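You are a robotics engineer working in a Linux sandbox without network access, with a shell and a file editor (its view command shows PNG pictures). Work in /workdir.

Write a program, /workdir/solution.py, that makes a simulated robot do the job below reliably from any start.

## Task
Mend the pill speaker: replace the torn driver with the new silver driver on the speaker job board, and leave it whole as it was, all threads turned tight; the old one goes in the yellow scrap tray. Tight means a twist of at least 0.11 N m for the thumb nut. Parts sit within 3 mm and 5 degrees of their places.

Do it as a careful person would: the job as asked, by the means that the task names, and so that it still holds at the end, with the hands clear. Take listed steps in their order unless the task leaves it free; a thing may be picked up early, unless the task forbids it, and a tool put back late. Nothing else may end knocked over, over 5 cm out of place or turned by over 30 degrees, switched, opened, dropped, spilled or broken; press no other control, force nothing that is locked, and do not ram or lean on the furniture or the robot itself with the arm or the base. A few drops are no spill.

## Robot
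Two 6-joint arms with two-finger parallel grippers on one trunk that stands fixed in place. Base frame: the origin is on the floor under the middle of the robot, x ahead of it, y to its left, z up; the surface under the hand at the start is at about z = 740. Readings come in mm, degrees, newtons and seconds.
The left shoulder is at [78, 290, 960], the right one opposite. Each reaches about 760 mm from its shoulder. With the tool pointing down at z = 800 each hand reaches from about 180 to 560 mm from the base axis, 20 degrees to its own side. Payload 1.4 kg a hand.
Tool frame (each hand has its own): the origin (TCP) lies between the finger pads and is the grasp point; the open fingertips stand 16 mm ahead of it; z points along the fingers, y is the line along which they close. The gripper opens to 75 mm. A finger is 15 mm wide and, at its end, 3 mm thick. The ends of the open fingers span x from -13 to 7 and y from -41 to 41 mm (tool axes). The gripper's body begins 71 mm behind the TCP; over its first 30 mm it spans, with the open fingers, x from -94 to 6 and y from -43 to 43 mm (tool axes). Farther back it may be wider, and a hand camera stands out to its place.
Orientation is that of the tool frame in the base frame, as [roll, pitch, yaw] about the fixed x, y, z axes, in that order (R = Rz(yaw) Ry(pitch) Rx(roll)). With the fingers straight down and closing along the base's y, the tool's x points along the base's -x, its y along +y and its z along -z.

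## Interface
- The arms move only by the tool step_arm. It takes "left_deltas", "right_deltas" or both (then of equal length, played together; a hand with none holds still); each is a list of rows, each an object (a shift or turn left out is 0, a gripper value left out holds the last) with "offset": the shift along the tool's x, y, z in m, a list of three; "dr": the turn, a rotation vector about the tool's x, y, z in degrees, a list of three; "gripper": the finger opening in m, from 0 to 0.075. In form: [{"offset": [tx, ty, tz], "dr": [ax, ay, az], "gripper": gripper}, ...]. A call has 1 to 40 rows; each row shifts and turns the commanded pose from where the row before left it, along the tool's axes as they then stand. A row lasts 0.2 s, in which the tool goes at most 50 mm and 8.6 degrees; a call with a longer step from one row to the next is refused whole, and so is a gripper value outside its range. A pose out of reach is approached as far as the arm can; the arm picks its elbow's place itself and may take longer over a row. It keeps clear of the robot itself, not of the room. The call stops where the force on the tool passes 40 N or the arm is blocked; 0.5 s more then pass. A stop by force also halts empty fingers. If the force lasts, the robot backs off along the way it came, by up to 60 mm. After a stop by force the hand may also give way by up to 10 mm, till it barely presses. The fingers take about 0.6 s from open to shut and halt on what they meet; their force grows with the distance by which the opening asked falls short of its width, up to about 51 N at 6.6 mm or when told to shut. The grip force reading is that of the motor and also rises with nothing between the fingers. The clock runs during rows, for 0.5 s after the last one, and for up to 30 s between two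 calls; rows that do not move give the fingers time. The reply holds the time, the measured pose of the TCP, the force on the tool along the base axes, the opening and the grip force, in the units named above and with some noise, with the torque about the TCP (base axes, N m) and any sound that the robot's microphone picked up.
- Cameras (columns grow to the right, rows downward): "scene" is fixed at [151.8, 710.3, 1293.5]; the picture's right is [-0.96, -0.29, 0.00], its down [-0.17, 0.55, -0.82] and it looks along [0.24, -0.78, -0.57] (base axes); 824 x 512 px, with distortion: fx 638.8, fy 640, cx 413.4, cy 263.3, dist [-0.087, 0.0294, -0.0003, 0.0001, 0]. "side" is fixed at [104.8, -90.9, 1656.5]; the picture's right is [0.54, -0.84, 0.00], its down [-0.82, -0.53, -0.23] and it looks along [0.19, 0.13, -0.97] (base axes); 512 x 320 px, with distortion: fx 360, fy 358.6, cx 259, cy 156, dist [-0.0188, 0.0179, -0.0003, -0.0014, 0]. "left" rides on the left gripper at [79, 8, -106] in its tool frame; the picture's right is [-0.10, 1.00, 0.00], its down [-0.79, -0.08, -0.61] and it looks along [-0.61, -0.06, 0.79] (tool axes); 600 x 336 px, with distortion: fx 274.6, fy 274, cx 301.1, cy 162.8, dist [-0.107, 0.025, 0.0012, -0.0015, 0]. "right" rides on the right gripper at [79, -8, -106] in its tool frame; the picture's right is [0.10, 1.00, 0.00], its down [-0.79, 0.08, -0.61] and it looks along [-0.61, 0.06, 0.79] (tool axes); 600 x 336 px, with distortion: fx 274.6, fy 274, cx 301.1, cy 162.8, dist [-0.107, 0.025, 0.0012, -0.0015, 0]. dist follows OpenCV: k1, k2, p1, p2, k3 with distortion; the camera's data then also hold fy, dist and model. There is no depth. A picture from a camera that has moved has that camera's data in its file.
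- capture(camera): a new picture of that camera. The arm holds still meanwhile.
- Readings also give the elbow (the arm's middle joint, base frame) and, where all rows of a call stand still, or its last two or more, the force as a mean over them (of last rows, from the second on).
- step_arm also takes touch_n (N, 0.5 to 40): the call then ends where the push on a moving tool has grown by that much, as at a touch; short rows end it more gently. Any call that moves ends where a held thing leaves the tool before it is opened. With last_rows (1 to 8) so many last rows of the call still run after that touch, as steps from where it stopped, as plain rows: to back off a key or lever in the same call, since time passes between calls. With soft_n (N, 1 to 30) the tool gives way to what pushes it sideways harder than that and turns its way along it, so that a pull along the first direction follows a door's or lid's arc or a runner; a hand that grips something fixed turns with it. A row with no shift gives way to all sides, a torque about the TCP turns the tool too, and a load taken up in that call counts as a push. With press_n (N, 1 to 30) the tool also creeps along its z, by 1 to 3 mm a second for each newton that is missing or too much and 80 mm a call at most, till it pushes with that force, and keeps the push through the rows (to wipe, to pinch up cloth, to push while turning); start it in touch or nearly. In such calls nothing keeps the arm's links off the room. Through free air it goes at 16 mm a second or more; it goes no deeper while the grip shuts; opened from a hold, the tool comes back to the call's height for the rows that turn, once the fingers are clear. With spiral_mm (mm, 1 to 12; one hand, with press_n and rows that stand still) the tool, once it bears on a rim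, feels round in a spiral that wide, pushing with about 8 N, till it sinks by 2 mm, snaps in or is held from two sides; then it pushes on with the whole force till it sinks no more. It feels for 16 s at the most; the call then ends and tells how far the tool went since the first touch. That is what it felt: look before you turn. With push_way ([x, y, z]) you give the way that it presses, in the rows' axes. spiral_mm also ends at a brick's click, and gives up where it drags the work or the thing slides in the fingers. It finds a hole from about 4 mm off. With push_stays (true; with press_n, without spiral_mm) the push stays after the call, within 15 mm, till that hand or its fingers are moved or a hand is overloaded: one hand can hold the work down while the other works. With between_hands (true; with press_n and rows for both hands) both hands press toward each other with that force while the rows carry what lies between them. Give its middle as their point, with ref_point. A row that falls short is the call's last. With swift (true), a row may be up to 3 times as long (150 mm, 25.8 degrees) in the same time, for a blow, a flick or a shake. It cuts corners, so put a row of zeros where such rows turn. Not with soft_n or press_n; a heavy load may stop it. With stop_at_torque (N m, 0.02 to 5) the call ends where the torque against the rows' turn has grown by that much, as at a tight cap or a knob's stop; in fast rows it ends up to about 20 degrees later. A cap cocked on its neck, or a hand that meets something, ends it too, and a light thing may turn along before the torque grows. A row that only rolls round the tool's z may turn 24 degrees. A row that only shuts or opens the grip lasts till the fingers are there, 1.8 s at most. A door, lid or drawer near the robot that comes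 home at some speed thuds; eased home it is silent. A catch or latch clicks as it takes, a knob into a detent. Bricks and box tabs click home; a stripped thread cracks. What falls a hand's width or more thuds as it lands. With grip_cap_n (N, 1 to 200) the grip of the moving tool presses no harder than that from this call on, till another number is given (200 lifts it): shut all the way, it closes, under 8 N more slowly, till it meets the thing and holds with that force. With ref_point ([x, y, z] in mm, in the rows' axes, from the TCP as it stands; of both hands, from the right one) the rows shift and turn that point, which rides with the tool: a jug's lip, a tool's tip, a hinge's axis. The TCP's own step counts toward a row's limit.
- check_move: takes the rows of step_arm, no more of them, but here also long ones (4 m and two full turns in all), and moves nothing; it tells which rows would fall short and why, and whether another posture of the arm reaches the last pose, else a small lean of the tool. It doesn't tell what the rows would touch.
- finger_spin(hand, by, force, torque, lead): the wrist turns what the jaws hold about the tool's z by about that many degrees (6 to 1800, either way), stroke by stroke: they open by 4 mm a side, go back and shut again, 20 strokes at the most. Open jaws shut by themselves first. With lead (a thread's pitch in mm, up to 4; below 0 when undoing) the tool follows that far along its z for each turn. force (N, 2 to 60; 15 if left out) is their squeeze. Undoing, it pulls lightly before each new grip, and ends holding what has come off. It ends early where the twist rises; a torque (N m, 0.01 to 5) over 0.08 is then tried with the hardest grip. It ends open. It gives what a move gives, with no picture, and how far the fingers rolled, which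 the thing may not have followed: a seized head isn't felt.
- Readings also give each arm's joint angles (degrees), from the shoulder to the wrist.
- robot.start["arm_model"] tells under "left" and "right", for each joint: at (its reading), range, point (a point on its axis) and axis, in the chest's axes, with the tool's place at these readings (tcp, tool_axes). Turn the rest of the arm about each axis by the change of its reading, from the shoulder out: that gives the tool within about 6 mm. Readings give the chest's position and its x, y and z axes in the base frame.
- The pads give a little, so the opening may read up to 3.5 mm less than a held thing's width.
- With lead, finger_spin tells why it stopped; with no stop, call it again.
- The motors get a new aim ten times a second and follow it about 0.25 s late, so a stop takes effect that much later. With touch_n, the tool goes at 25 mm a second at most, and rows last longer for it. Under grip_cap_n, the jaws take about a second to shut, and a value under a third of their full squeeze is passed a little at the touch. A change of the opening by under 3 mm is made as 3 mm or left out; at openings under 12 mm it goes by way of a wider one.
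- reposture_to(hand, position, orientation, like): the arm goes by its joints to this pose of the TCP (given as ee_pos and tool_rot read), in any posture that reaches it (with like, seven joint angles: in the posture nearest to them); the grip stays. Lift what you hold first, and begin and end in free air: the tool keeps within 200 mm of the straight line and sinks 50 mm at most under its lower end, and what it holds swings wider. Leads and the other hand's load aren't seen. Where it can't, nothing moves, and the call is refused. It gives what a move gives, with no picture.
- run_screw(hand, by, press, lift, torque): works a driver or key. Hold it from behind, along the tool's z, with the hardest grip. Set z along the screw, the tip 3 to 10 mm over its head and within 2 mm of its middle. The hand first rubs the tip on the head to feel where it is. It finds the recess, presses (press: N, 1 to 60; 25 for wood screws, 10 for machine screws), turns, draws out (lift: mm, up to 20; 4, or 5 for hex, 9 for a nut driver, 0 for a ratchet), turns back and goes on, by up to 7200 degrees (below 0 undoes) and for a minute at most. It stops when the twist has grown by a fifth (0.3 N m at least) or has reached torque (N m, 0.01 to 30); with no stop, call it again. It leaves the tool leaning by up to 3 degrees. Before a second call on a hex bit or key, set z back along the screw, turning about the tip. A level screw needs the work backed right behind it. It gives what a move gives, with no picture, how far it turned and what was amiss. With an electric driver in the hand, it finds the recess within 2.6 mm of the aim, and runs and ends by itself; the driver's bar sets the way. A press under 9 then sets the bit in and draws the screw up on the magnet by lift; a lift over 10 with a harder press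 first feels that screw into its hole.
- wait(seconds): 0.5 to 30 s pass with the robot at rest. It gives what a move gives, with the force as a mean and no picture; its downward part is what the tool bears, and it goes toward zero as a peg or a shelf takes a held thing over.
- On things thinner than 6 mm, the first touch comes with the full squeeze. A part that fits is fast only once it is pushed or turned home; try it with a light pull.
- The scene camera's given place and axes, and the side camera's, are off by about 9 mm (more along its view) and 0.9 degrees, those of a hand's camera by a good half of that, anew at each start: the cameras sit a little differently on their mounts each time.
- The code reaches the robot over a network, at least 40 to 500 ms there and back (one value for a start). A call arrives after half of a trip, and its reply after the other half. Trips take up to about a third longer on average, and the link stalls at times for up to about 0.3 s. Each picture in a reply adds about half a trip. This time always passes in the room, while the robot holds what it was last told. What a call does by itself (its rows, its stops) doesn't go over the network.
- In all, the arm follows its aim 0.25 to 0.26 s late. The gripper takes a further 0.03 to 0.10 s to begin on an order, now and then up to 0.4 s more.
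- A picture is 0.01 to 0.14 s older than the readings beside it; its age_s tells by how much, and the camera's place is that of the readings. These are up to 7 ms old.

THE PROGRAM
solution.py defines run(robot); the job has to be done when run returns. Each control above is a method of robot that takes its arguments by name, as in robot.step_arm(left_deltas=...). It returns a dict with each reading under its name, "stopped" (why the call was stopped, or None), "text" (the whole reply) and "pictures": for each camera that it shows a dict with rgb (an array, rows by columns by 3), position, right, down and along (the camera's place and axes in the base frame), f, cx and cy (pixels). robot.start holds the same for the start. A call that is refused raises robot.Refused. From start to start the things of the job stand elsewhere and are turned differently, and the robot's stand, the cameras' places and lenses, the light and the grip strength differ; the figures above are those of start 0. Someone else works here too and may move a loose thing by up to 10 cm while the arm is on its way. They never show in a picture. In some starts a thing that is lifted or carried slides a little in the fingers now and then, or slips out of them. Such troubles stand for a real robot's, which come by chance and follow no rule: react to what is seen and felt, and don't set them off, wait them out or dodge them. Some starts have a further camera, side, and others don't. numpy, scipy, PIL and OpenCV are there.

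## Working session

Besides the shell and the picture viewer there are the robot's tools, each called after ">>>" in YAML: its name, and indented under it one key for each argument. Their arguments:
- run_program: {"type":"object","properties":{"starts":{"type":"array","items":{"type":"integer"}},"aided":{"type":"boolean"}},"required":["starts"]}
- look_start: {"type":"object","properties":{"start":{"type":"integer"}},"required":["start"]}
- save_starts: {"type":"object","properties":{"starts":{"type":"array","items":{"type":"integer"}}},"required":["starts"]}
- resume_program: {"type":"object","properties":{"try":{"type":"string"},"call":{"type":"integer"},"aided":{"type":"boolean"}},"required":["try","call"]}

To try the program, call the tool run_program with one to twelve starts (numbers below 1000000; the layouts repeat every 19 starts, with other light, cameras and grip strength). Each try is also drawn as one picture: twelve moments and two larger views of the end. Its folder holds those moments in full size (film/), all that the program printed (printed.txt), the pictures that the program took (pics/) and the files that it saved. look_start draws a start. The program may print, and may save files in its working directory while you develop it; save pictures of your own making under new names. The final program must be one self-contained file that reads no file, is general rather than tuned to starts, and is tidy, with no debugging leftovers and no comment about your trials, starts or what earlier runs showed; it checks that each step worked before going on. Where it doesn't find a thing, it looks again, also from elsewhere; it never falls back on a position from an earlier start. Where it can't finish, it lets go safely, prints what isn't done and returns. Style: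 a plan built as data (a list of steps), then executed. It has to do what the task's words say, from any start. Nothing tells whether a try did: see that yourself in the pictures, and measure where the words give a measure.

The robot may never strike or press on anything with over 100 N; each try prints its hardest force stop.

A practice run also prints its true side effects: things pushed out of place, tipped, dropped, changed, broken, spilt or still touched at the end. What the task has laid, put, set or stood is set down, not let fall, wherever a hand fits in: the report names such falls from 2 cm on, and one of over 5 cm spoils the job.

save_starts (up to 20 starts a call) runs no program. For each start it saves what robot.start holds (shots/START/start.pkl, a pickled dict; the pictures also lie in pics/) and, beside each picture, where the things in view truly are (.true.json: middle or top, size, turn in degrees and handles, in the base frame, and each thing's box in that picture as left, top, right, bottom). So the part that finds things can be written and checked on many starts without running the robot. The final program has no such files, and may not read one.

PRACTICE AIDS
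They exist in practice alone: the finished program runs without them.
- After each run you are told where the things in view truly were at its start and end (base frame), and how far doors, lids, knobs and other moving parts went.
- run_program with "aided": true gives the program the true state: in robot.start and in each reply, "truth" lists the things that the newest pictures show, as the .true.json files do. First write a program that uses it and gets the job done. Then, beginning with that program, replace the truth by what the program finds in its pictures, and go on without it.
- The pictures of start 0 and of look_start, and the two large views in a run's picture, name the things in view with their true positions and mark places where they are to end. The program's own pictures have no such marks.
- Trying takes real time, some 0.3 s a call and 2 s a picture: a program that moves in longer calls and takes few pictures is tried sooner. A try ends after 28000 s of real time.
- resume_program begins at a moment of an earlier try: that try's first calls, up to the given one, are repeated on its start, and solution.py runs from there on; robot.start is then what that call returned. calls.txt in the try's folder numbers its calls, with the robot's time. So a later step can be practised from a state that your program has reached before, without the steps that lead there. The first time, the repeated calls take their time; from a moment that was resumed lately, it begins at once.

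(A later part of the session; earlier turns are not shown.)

```bash
cd /workdir && ls -la . src exp tools runs | head -120
```

```text
.:
total 120
drwxr-xr-x 11 agent agent  4096 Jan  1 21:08 .
drwxr-xr-x 22 root  root   4096 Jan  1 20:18 ..
drwxr-xr-x  2 agent agent  4096 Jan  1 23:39 __pycache__
drwxr-xr-x  2 agent agent  4096 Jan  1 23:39 exp
drwxr-xr-x  2 agent agent  4096 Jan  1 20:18 pics
drwxr-xr-x 38 agent agent  4096 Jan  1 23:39 runs
drwxr-xr-x 21 agent agent  4096 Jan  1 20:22 shots
-rw-r--r--  1 agent agent 65860 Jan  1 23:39 solution.py
drwxr-xr-x  2 agent agent  4096 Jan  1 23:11 src
drwxr-xr-x  3 agent agent  4096 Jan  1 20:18 start0
drwxr-xr-x  2 agent agent  4096 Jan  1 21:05 tmp
drwxr-xr-x  2 agent agent  4096 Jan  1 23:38 tools

exp:
total 76
drwxr-xr-x  2 agent agent 4096 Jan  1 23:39 .
drwxr-xr-x 11 agent agent 4096 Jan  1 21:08 ..
-rw-r--r--  1 agent agent 1781 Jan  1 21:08 e1.py
-rw-r--r--  1 agent agent 1133 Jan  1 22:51 e10.py
-rw-r--r--  1 agent agent 2002 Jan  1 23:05 e11.py
-rw-r--r--  1 agent agent  865 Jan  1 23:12 e12.py
-rw-r--r--  1 agent agent 1303 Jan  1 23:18 e13.py
-rw-r--r--  1 agent agent 1200 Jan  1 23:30 e14.py
-rw-r--r--  1 agent agent  843 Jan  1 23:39 e15.py
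-rw-r--r--  1 agent agent  991 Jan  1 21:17 e2.py
-rw-r--r--  1 agent agent 1459 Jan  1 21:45 e3.py
-rw-r--r--  1 agent agent  771 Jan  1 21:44 e4.py
-rw-r--r--  1 agent agent 1965 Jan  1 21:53 e5.py
-rw-r--r--  1 agent agent 2780 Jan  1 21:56 e6.py
-rw-r--r--  1 agent agent 1015 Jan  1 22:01 e7.py
-rw-r--r--  1 agent agent 1780 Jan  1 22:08 e8.py
-rw-r--r--  1 agent agent 4322 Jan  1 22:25 e9.py
-rw-r--r--  1 agent agent 1168 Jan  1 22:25 x9.py

runs:
total 152
drwxr-xr-x 38 agent agent 4096 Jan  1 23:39 .
drwxr-xr-x 11 agent agent 4096 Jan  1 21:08 ..
drwxr-xr-x  4 agent agent 4096 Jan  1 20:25 002_start0
drwxr-xr-x  4 agent agent 4096 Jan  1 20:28 003_start0
drwxr-xr-x  4 agent agent 4096 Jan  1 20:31 004_start0
drwxr-xr-x  4 agent agent 4096 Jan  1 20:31 004_start1
drwxr-xr-x  4 agent agent 4096 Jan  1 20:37 005_start0
drwxr-xr-x  4 agent agent 4096 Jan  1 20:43 006_start0
drwxr-xr-x  4 agent agent 4096 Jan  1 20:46 007_start0
drwxr-xr-x  4 agent agent 4096 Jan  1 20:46 007_start7
drwxr-xr-x  4 agent agent 4096 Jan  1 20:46 007_start9
drwxr-xr-x  4 agent agent 4096 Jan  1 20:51 008_start0
drwxr-xr-x  4 agent agent 4096 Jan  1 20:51 008_start1
drwxr-xr-x  4 agent agent 4096 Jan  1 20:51 008_start11
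drwxr-xr-x  4 agent agent 4096 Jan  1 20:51 008_start14
drwxr-xr-x  4 agent agent 4096 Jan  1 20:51 008_start2
drwxr-xr-x  4 agent agent 4096 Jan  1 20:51 008_start5
drwxr-xr-x  4 agent agent 4096 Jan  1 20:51 008_start7
drwxr-xr-x  4 agent agent 4096 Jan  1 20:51 008_start9
drwxr-xr-x  4 agent agent 4096 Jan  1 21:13 009_start0
drwxr-xr-x  4 agent agent 4096 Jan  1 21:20 010_start0
drwxr-xr-x  4 agent agent 4096 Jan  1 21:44 011_start0
drwxr-xr-x  3 agent agent 4096 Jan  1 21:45 012_start0
drwxr-xr-x  4 agent agent 4096 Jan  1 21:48 013_start0
drwxr-xr-x  4 agent agent 4096 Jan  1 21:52 014_start0
drwxr-xr-x  4 agent agent 4096 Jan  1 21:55 015_start0
drwxr-xr-x  4 agent agent 4096 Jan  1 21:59 016_start0
drwxr-xr-x  4 agent agent 4096 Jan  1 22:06 017_start0
drwxr-xr-x  4 agent agent 4096 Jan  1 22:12 018_start0
drwxr-xr-x  4 agent agent 4096 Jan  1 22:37 019_start0
drwxr-xr-x  4 agent agent 4096 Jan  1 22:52 020_start0
drwxr-xr-x  4 agent agent 4096 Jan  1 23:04 021_start0
drwxr-xr-x  4 agent agent 4096 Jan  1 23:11 022_start0
drwxr-xr-x  4 agent agent 4096 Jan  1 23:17 023_start0
drwxr-xr-x  4 agent agent 4096 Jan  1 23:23 024_start0
drwxr-xr-x  4 agent agent 4096 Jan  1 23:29 025_start0
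drwxr-xr-x  4 agent agent 4096 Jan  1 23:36 026_start0
drwxr-xr-x  4 agent agent 4096 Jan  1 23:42 027_start0

src:
total 88
drwxr-xr-x  2 agent agent  4096 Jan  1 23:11 .
drwxr-xr-x 11 agent agent  4096 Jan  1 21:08 ..
-rw-r--r--  1 agent agent  4919 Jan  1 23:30 10_geom.py
-rw-r--r--  1 agent agent 10070 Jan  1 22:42 20_view.py
-rw-r--r--  1 agent agent  6571 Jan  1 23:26 25_fit.py
-rw-r--r--  1 agent agent 11196 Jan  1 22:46 30_arm.py
-rw-r--r--  1 agent agent  3579 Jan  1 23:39 40_parts.py
-rw-r--r--  1 agent agent  5796 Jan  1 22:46 50_bench.py
-rw-r--r--  1 agent agent 17752 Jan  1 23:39 60_skills.py
-rw-r--r--  1 agent agent  5134 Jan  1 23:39 dev.py

tools:
total 148
drwxr-xr-x  2 agent agent 4096 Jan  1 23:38 .
drwxr-xr-x 11 agent agent 4096 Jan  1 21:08 ..
-rw-r--r--  1 agent agent 2369 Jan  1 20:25 base0.py
-rw-r--r--  1 agent agent 4770 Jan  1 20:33 base1.py
-rw-r--r--  1 agent agent  322 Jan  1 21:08 build.py
-rw-r--r--  1 agent agent 2452 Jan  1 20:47 cal0.py
-rw-r--r--  1 agent agent 2106 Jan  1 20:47 cal1.py
-rw-r--r--  1 agent agent 2262 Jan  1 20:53 cal2.py
-rw-r--r--  1 agent agent 1227 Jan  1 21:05 cal3.py
-rw-r--r--  1 agent agent 1882 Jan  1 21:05 cal4.py
-rw-r--r--  1 agent agent 1792 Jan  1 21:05 cal5.py
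-rw-r--r--  1 agent agent 1408 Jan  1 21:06 cal6.py
-rw-r--r--  1 agent agent  712 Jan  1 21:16 cal7.py
-rw-r--r--  1 agent agent 2028 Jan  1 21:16 cal8.py
-rw-r--r--  1 agent agent 2341 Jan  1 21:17 cal9.py
-rw-r--r--  1 agent agent 1258 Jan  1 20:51 fing0.py
-rw-r--r--  1 agent agent 3048 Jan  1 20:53 fing1.py
-rw-r--r--  1 agent agent  646 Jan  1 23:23 fs.py
-rw-r--r--  1 agent agent 1656 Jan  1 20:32 kin0.py
-rw-r--r--  1 agent agent  663 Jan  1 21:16 ld.py
-rw-r--r--  1 agent agent  622 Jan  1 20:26 mont.py
-rw-r--r--  1 agent agent  509 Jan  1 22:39 rect.py
-rw-r--r--  1 agent agent 1143 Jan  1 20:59 stiff0.py
-rw-r--r--  1 agent agent 1482 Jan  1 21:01 stiff1.py
-rw-r--r--  1 agent agent 1319 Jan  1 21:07 t1.py
-rw-r--r--  1 agent agent  889 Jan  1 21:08 t2.py
-rw-r--r--  1 agent agent  894 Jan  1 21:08 t3.py
```

```bash
cd /workdir && cat src/10_geom.py src/20_view.py src/25_fit.py
```

```text
import cv2
import numpy as np
from scipy import ndimage as ndi
from scipy.optimize import least_squares
from scipy.spatial import cKDTree
from scipy.spatial.transform import Rotation

inv = np.linalg.inv
norm = np.linalg.norm


class Trouble(Exception):
    """A step could not be done."""


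class Lost(Trouble):
    def __init__(self, part):
        super().__init__(f"the {part.name} isn't where it was")
        self.part = part


# ---------------------------------------------------------------- poses (4 x 4, mm, degrees)

def pose_of(position, rotation):
    pose = np.eye(4)
    pose[:3, :3], pose[:3, 3] = rotation, position
    return pose


def at(x=0.0, y=0.0, z=0.0, yaw=0.0):
    """Pose of a level thing; arrays give a stack of poses."""
    x, y, z, yaw = np.broadcast_arrays(x, y, z, np.radians(yaw))
    pose = np.zeros(x.shape + (4, 4))
    pose[..., 0, 0] = pose[..., 1, 1] = np.cos(yaw)
    pose[..., 1, 0], pose[..., 0, 1] = np.sin(yaw), -np.sin(yaw)
    pose[..., 2, 2] = pose[..., 3, 3] = 1
    pose[..., :3, 3] = np.stack([x, y, z], -1)
    return pose


def hand_at(x=0.0, y=0.0, z=0.0, heading=0.0, lean=0.0):
    """Tool pointing down, its camera looking toward heading, its fingers leaning that way."""
    tilt = Rotation.from_euler("y", 180 - lean, degrees=True).as_matrix()
    return at(x, y, z, heading) @ pose_of(0, tilt)


def yaw_of(pose):
    return np.degrees(np.arctan2(pose[1, 0], pose[0, 0]))


def heading_of(tool):
    return np.degrees(np.arctan2(-tool[..., 0, 1], tool[..., 1, 1]))


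def tilt_of(pose):
    return np.degrees(np.arccos(np.clip(pose[2, 2], -1, 1)))


def levelled(pose, z):
    return at(pose[0, 3], pose[1, 3], z, yaw_of(pose))


def raised(pose, height):
    return at(z=height) @ pose


def placed(pose, points):
    return np.asarray(points, float) @ pose[:3, :3].T + pose[:3, 3]


def gap(start, end):
    """Shift and rotation vector from one pose to another, along the base axes."""
    turn = end[..., :3, :3] @ np.swapaxes(start[..., :3, :3], -1, -2)
    vector = Rotation.from_matrix(turn.reshape(-1, 3, 3)).as_rotvec(degrees=True)
    return np.concatenate([end[..., :3, 3] - start[..., :3, 3], vector.reshape(turn.shape[:-1])], -1)


def nudged(pose, step):
    """The pose moved by a step as gap gives it."""
    turn = Rotation.from_rotvec(step[3:], degrees=True).as_matrix()
    return pose_of(pose[:3, 3] + step[:3], turn @ pose[:3, :3])


def wrapped(angle, period=360.0):
    return (angle + period / 2) % period - period / 2


class Chain:
    """The six moving joints of an arm, as the robot's own model gives them."""
    USED = [0, 1, 3, 4, 5, 6]

    def __init__(self, model, chest):
        self.zero = np.array(model["at"])[self.USED]
        self.low, self.high = np.array(model["range"])[self.USED].T
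        self.points = placed(chest, model["point"])[self.USED]
        axes = np.array(model["axis"])[self.USED] @ chest[:3, :3].T
        self.axes = axes / norm(axes, axis=1)[:, None]
        self.tool = chest @ pose_of(model["tcp"], Rotation.from_matrix(np.array(model["tool_axes"]).T).as_matrix())
        self.twists = np.zeros((6, 4, 4))
        for twist, axis, point in zip(self.twists, self.axes, self.points):
            twist[:3, :3], twist[:3, 3] = np.cross(np.eye(3), axis), np.cross(point, axis)

    def forward(self, joints):
        """Tool pose and its change per degree of each joint; joints may be a stack."""
        angles = np.radians(joints - self.zero)[..., None, None]
        pose, axes, points = np.broadcast_to(np.eye(4), angles.shape[:-3] + (4, 4)), [], []
        for k, twist in enumerate(self.twists):
            axes.append(pose[..., :3, :3] @ self.axes[k])
            points.append(pose[..., :3, :3] @ self.points[k] + pose[..., :3, 3])
            angle = angles[..., k, :, :]
            pose = pose @ (np.eye(4) + np.sin(angle) * twist + (1 - np.cos(angle)) * (twist @ twist))
        pose = pose @ self.tool
        axes, points = np.stack(axes, -2), np.stack(points, -2)
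        shifts = np.radians(np.cross(axes, pose[..., None, :3, 3] - points))
        return pose, np.swapaxes(np.concatenate([shifts, axes], -1), -1, -2)

    def inverse(self, goal, joints, rounds=12):
        """Joints for a pose, found from the given ones on, and how far they miss it."""
        weight = np.array([1, 1, 1, 3, 3, 3.0])
        joints = np.broadcast_to(joints, goal.shape[:-2] + (6,)).astype(float)
        for _ in range(rounds):
            pose, slope = self.forward(joints)
            miss, slope = gap(pose, goal) * weight, slope * weight[:, None]
            if abs(miss).max() < 1e-3:
                break
            back = np.swapaxes(slope, -1, -2)
            step = np.linalg.solve(back @ slope + 0.003 * np.eye(6), back @ miss[..., None])[..., 0]
            joints = joints + step / np.maximum(1, abs(step).max(-1, keepdims=True) / 25)
        return joints, norm(miss, axis=-1)


# ---------------------------------------------------------------- pictures

class View:
    """A picture with its lens and the camera's pose."""

    def __init__(self, picture, pose):
        self.rgb, self.pose = picture["rgb"], pose
        self.lens = np.array([[picture["f"], 0, picture["cx"]], [0, picture["fy"], picture["cy"]], [0, 0, 1]])
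        self.dist = np.array(picture["dist"], float)
        self.log = np.log(self.rgb.astype(np.float32) + 30)
        self.free = np.ones(self.rgb.shape[:2], np.uint8)

    def pixels(self, points):
        local = (np.asarray(points, float) - self.pose[:3, 3]) @ self.pose[:3, :3]
        depth = np.maximum(local[..., 2], 1e-3)
        x, y = np.clip(local[..., 0] / depth, -3, 3), np.clip(local[..., 1] / depth, -3, 3)
        k1, k2, p1, p2 = self.dist[:4]
        r = x * x + y * y
        gain = 1 + k1 * r + k2 * r * r
        bent = np.stack([x * gain + 2 * p1 * x * y + p2 * (r + 2 * x * x),
                         y * gain + 2 * p2 * x * y + p1 * (r + 2 * y * y)], -1)
        return bent * np.diag(self.lens)[:2] + self.lens[:2, 2]

    def on_plane(self, pixels, plane):
        """Where the rays through the pixels meet the xy plane of a pose: x and y in that pose's frame."""
        flat = cv2.undistortPointsIter(np.asarray(pixels, float).reshape(-1, 1, 2), self.lens, self.dist,
                                       None, None, (3, 30, 1e-8))[:, 0]
        camera = inv(plane) @ self.pose
        rays = np.c_[flat, np.ones(len(flat))] @ camera[:3, :3].T
        return camera[:2, 3] - rays[:, :2] * (camera[2, 3] / np.minimum(rays[:, 2:], -1e-3))

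    def sample(self, image, pixels):
        """Values of an image of this view at pixels given as rows x columns x 2."""
        return cv2.remap(image, pixels.astype(np.float32), None, cv2.INTER_LINEAR)

    def shows(self, pixels):
        spots = np.round(pixels).astype(int)
        height, width = self.free.shape
        inside = ((spots >= 2) & (spots < [width - 2, height - 2])).all(-1)
        return inside & (self.free[spots[..., 1].clip(0, height - 1), spots[..., 0].clip(0, width - 1)] > 0)

    def hide(self, points, margin=2):
        """Take the outline of a convex body out of the usable part of the picture."""
        hull = cv2.convexHull(np.round(self.pixels(points)).astype(np.int32))
        cv2.fillConvexPoly(self.free, hull, 0)
        cv2.polylines(self.free, [hull], True, 0, 2 * margin + 1)

    def from_above(self, plane, half_x, half_y, step):
        """The picture laid onto a plane (first index along its x), and which cells it shows."""
        x, y = np.meshgrid(np.arange(-half_x, half_x + 1e-6, step), np.arange(-half_y, half_y + 1e-6, step),
                           indexing="ij")
        pixels = self.pixels(placed(plane, np.stack([x, y, 0 * x], -1)))
        return self.sample(self.log, pixels), self.shows(pixels)


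def rises(view, colour, pixels, normals, reach):
    """Along each normal: the offset and the height of the steepest rise of a colour (None: of any change)."""
    offsets = np.arange(-reach - 2, reach + 2.01, 0.5)
    profile = view.sample(view.log, pixels[:, None] + normals[:, None] * offsets[:, None])
    slope = ndi.gaussian_filter1d(profile, 1.4, axis=1, order=1)[:, 3:-3]
    slope = norm(slope, axis=2) / 3 ** 0.5 if colour is None else slope @ colour
    rows, best = np.arange(len(slope)), slope[:, 1:-1].argmax(1) + 1
    before, peak, after = slope[rows, best - 1], slope[rows, best], slope[rows, best + 1]
    offset = offsets[3:-3][best] + 0.25 * (before - after) / np.minimum(before - 2 * peak + after, -1e-6)
    return offset, np.where((peak >= before) & (peak >= after), peak, 0)


# The outline of a finger as its own camera sees it: x, thickness from the inner face, z.
FINGER = np.array([[5.29, 22.25, -47.34], [5.23, 7.45, -11.82], [5.10, 2.95, 14.15], [6.18, 0, 15.29],
                   [-6.07, 0.08, 15.97], [-19.03, 0, 0.66], [-34.77, 1.12, -16.34], [-49.14, 2.08, -32.34]])
FINGER_SPOTS = [np.linspace(*span) for span in ((.05, .9, 10), (.1, .88, 8), (.5, .5, 1), (.25, .8, 4),
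                                                (.2, .9, 4), (.1, .9, 4), (.1, .9, 4))]


def finger_edges(width):
    """Points on the outlines of both fingers in the tool frame, and the outlines' directions."""
    legs = np.diff(FINGER, axis=0)
    points = np.vstack([start + spots[:, None] * leg for start, leg, spots in zip(FINGER, legs, FINGER_SPOTS)])
    ways = np.repeat(legs / norm(legs, axis=1)[:, None], [len(spots) for spots in FINGER_SPOTS], axis=0)
    points[:, 1] += width / 2
    mirror = np.array([1, -1, 1])
    return np.vstack([points, points * mirror]), np.vstack([ways, -ways * mirror])


def fit_mount(shots, nominal):
    """The camera's pose in the tool frame from (view, opening) pairs, and the share of edges that agree."""
    state = np.zeros(7)
    for reach in (30, 20, 10, 6, 4, 3, 2, 2):
        found = []
        for view, width in shots:
            view.pose = nudged(nominal, state[:6])
            points, ways = finger_edges(width)
            pixels = view.pixels(points)
            along = view.pixels(points + 0.1 * ways) - pixels
            normals = along[:, ::-1] * [-1, 1] / norm(along, axis=1)[:, None]
            offset, height = rises(view, np.ones(3) / 3, pixels, normals, reach)
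            found.append((view, points, pixels + normals * offset[:, None], normals, height > 0.03))

        def misses(values):
            result = []
            for view, points, targets, normals, good in found:
                view.pose = nudged(nominal, values[:6])
                result.append((((view.pixels(points) - targets) * normals).sum(1) + values[6])[good])
            return np.concatenate(result + [values * [.03, .03, .03, .2, .2, .2, 1]])

        state = least_squares(misses, state, loss="soft_l1", f_scale=max(0.3, reach / 10), max_nfev=8).x
    agree = (abs(misses(state)[:-7]) < 0.6).sum() / sum(len(item[1]) for item in found)
    return nudged(nominal, state[:6]), agree


HOLE_PITCH = np.array([5.755, 6.145])


def dark_dots(view):
    """Middles of the small round dark spots of a picture."""
    grey = np.log(view.rgb.astype(np.float32).mean(2) + 8)
    pit = cv2.GaussianBlur(grey, (0, 0), 2.6) - cv2.GaussianBlur(grey, (0, 0), 1.1)
    y, x = np.nonzero(((pit == ndi.maximum_filter(pit, 5)) & (pit > 0.05) & (view.free > 0))[3:-3, 3:-3])
    y, x = y + 3, x + 3
    xx, yy = pit[y, x + 1] - 2 * pit[y, x] + pit[y, x - 1], pit[y + 1, x] - 2 * pit[y, x] + pit[y - 1, x]
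    xy = (pit[y + 1, x + 1] + pit[y - 1, x - 1] - pit[y + 1, x - 1] - pit[y - 1, x + 1]) / 4
    gx, gy = (pit[y, x + 1] - pit[y, x - 1]) / 2, (pit[y + 1, x] - pit[y - 1, x]) / 2
    det = xx * yy - xy ** 2
    keep = det > 0.15 * (xx + yy) ** 2
    det = np.where(keep, det, 1)
    return np.c_[x - (yy * gx - xy * gy) / det, y - (xx * gy - xy * gx) / det][keep]


def hole_lattice(view, guess):
    """The grille's holes near a guess of its top: their places on the grille and their pixels, or None."""
    pixels = dark_dots(view)
    if len(pixels) < 50:
        return None
    flat = view.on_plane(pixels, guess)
    near = norm(flat, axis=1) < 200
    pixels, flat = pixels[near], flat[near]
    if len(flat) < 50:
        return None
    distance, neighbour = cKDTree(flat).query(flat, 5)
    inner = np.nonzero((abs(distance[:, 1:] - 6) < 1.4).all(1))[0]
    if len(inner) < 10:
        return None
    seed = inner[np.argmin(norm(flat[inner] - np.median(flat[inner], 0), axis=1))]
    inner = inner[norm(flat[inner] - flat[seed], axis=1) < 90]
    links = (flat[neighbour[inner, 1:]] - flat[inner, None]).reshape(-1, 2) @ [1, 1j]
    angle = np.angle(((links / abs(links)) ** 4).sum()) / 4
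    grid = (flat - flat[seed]) @ [1, 1j] * np.exp(-1j * angle) / np.median(distance[inner, 1:])
    if grid[inner].imag.std() > grid[inner].real.std():
        grid = grid * (1j if angle > 0 else -1j)
    grid = np.c_[grid.real, grid.imag]
    for radius in (1.6, 2.6, 4.5, 8, 14, 30):
        cells = np.round(grid)
        good = (norm(grid - cells, axis=1) < 0.25) & (norm(cells, axis=1) < radius)
        if good.sum() < 5:
            return None
        if radius < 3:
            lifted = np.c_[flat, np.ones(len(flat))]
            grid = lifted @ np.linalg.lstsq(lifted[good], cells[good], rcond=None)[0]
        else:
            mapping = cv2.findHomography(flat[good], cells[good])[0]
            if mapping is None:
                return None
            grid = cv2.perspectiveTransform(flat[None], mapping)[0]
    good = norm(grid - np.round(grid), axis=1) < 0.12
    cells, pixels, options = np.round(grid[good]), pixels[good], []
    for shift in np.ndindex(29, 5):
        shifted = cells + shift - (14, 2)
        size = abs(shifted)
        fits = (size[:, 0] <= 13) & (size[:, 1] <= 2) & (size.sum(1) < 15)
        options.append((fits.sum() + 0.2 * (fits & (size[:, 0] == 13)).sum(), shifted[fits], pixels[fits]))
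    options.sort(key=lambda option: -option[0])
    score, cells, pixels = options[0]
    if score - options[1][0] < 0.3 or len(cells) < 60:
        return None
    return np.c_[cells * HOLE_PITCH, np.zeros(len(cells))], pixels


def sight_grille(view, guess):
    """The grille's top in the camera's frame and the weight matrix of that measurement, or None."""
    holes = hole_lattice(view, guess)
    if holes is None:
        return None
    points, pixels = holes
    _, turn, shift = cv2.solvePnP(points, pixels, view.lens, view.dist)
    seen = view.pose @ pose_of(shift[:, 0], cv2.Rodrigues(turn)[0])
    if norm(view.pixels(placed(seen, points)) - pixels, axis=1).mean() > 0.5 or tilt_of(seen) > 30:
        return None
    seen = inv(view.pose) @ seen

    def project(pose):
        return view.pixels(placed(view.pose @ pose, points)).ravel()

    slope = np.array([project(nudged(seen, step)) - project(seen) for step in 0.01 * np.eye(6)]).T / 0.01
    spread = inv(slope.T @ slope) * 0.2 ** 2 + np.diag([.4, .4, .4, .2, .2, .1]) ** 2
    return seen, inv(np.linalg.cholesky(spread))


# ---------------------------------------------------------------- fitting shapes to pictures

def disc(radius, z, x=0.0, y=0.0):
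    angles = np.linspace(0, 2 * np.pi, 32, endpoint=False) + np.pi / 32
    return np.c_[x + radius * np.cos(angles), y + radius * np.sin(angles), np.full(32, float(z))]


def slab(length, width, radius, z):
    """A level rectangle with rounded corners."""
    points = disc(radius, z)
    points[:, :2] += np.sign(points[:, :2]) * [length / 2 - radius, width / 2 - radius]
    return points


class Edge:
    """The outline of a convex solid, and the colour that rises on the way out of it (None: any change).

    With side 1 or -1, only the part that faces the camera or faces away from it shows."""

    def __init__(self, solid, colour=None, side=0):
        self.solid, self.colour, self.side = solid, colour, side


def outline(view, pose, edge):
    """Points about 3 pixels apart on an edge, their pixels and the outward normals."""
    solid = edge.solid
    local = placed(inv(view.pose) @ pose, solid)
    flat = local[:, :2] / np.maximum(local[:, 2:], 5) * view.lens[0, 0]
    order = cv2.convexHull(flat.astype(np.float32), returnPoints=False)[:, 0]
    order = np.r_[order, order[0]]
    run = np.r_[0, np.cumsum(norm(np.diff(flat[order], axis=0), axis=1))]
    stops = np.linspace(0, run[-1], int(np.clip(run[-1] / 3, 10, 200)), endpoint=False)
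    points, ahead = (np.array([np.interp(stops + step, run, column) for column in solid[order].T]).T
                     for step in (0, 0.3))
    pixels = view.pixels(placed(pose, points))
    along = view.pixels(placed(pose, ahead)) - pixels
    normals = along[:, ::-1] * [1, -1] / (norm(along, axis=1)[:, None] + 1e-9)
    facing = ((view.pixels(placed(pose, points - [0, 0, 1])) - pixels) * normals).sum(1)
    keep = facing * edge.side >= 0.3 * abs(edge.side)
    return points[keep], pixels[keep], normals[keep]


def seek_shape(view, guess, edges, span, swing, allowed=None):
    """The pose, up to span mm and swing degrees from a guess, that has most of its edges on the picture's."""
    step = 0.6 if span < 20 else 1.5
    plane = guess @ at(z=max(np.median(edge.solid[:, 2]) for edge in edges))
    spots, ways, colours = [], [], []
    for edge in edges:
        _, pixels, normals = outline(view, guess, edge)
        keep = view.shows(pixels) | (span >= 20)
        if keep.sum() > 1:
            pixels, normals = pixels[keep][::2], normals[keep][::2]
            spots.append(view.on_plane(pixels, plane) @ [1, 1j])
            along = view.on_plane(pixels + normals[:, ::-1] * [-0.2, 0.2], plane) @ [1, 1j] - spots[-1]
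            ways.append(np.angle(along * 1j))
            colours += [edge.colour] * len(pixels)
    if not spots:
        return guess, 0.0
    spots, ways = np.concatenate(spots) / step, np.concatenate(ways)
    rim, half = int(abs(spots).max()) + 2, int(span / step)
    flat, shown = view.from_above(plane, (rim + half) * step, (rim + half) * step, step)
    slope = [ndi.gaussian_filter(flat, (1.2, 1.2, 0), order=order) * 1.2 for order in ((1, 0, 0), (0, 1, 0))]
    shown, strengths, best = ndi.binary_erosion(shown, iterations=3), {}, (guess, -1.0)

    def strength(colour, way):
        if (id(colour), way) not in strengths:
            cos, sin = np.cos(way * np.pi / 12), np.sin(way * np.pi / 12)
            across, along = slope[0] * cos + slope[1] * sin, slope[1] * cos - slope[0] * sin
            across, along = (norm(part, axis=2) / 3 ** 0.5 if colour is None else part @ colour
                             for part in (across, along))
            rise = np.maximum(across - abs(along), 0)
            strengths[id(colour), way] = np.where(shown, rise / (rise + 0.04), 0.12).astype(np.float32)
        return strengths[id(colour), way]

    turns = int(np.radians(swing) * rim / 1.5)
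    for turn in np.radians(swing) * np.arange(-turns, turns + 1) / max(turns, 1):
        score = np.zeros((2 * half + 1, 2 * half + 1), np.float32)
        for spot, way, colour in zip(spots * np.exp(1j * turn), np.round((ways + turn) * 12 / np.pi) % 24, colours):
            i, j = rim + round(spot.real), rim + round(spot.imag)
            score += strength(colour, way)[i:i + 2 * half + 1, j:j + 2 * half + 1]
        if allowed is not None:
            score *= allowed
        i, j = np.unravel_index(score.argmax(), score.shape)
        if score[i, j] / len(spots) > best[1]:
            best = guess @ at((i - half) * step, (j - half) * step, 0, np.degrees(turn)), score[i, j] / len(spots)
    return best


def fit_shape(view, start, edges, spread, reach=3):
    """Move a pose till the edges lie on the picture's own; returns it and the share of edges that agree.

    spread tells how far the pose may be off along and about its own axes."""
    state, pose, agree = np.zeros(6 + len(edges)), start, 0.0

    def moved(values):
        return start @ nudged(np.eye(4), values[:6] * spread)

    for reach in [size for size in (12, 8, 5, 3, 2, 1.5, 1.5) if size <= reach]:
        slopes, misses, total = [], [], 0
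        poses = [moved(state[:6] + step) for step in 0.01 * np.eye(6)]
        for k, edge in enumerate(edges):
            points, pixels, normals = outline(view, pose, edge)
            if not len(points):
                continue
            swell = 0.4 * np.eye(len(edges))[k]
            pixels = pixels + normals * (swell @ state[6:])
            offset, height = rises(view, edge.colour, pixels, normals, reach)
            shown = view.shows(pixels)
            good = shown & (height > 0.015) & view.shows(pixels + normals * offset[:, None])
            before = view.pixels(placed(pose, points[good]))
            shifts = [((view.pixels(placed(other, points[good])) - before) * normals[good]).sum(1) / 0.01
                      for other in poses]
            slopes.append(np.c_[np.array(shifts).T, np.tile(swell, (good.sum(), 1))])
            misses.append(offset[good])
            total += shown.sum()
        slope, miss = np.vstack(slopes), np.concatenate(misses)
        if len(miss) < 10:
            return pose, 0.0
        step = 0 * state
        for scale in np.geomspace(reach, max(0.7, reach / 5), 5):
            weight = min(1, 100 / len(miss)) / max(1, reach / 4) / (1 + ((miss - slope @ step) / scale) ** 2) ** 2
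            step = np.linalg.solve(slope.T * weight @ slope + np.eye(len(state)), slope.T @ (weight * miss) - state)
        state = state + step
        pose, agree = moved(state), (abs(miss - slope @ step) < 0.8).sum() / max(total, 25)
    return pose, agree
```

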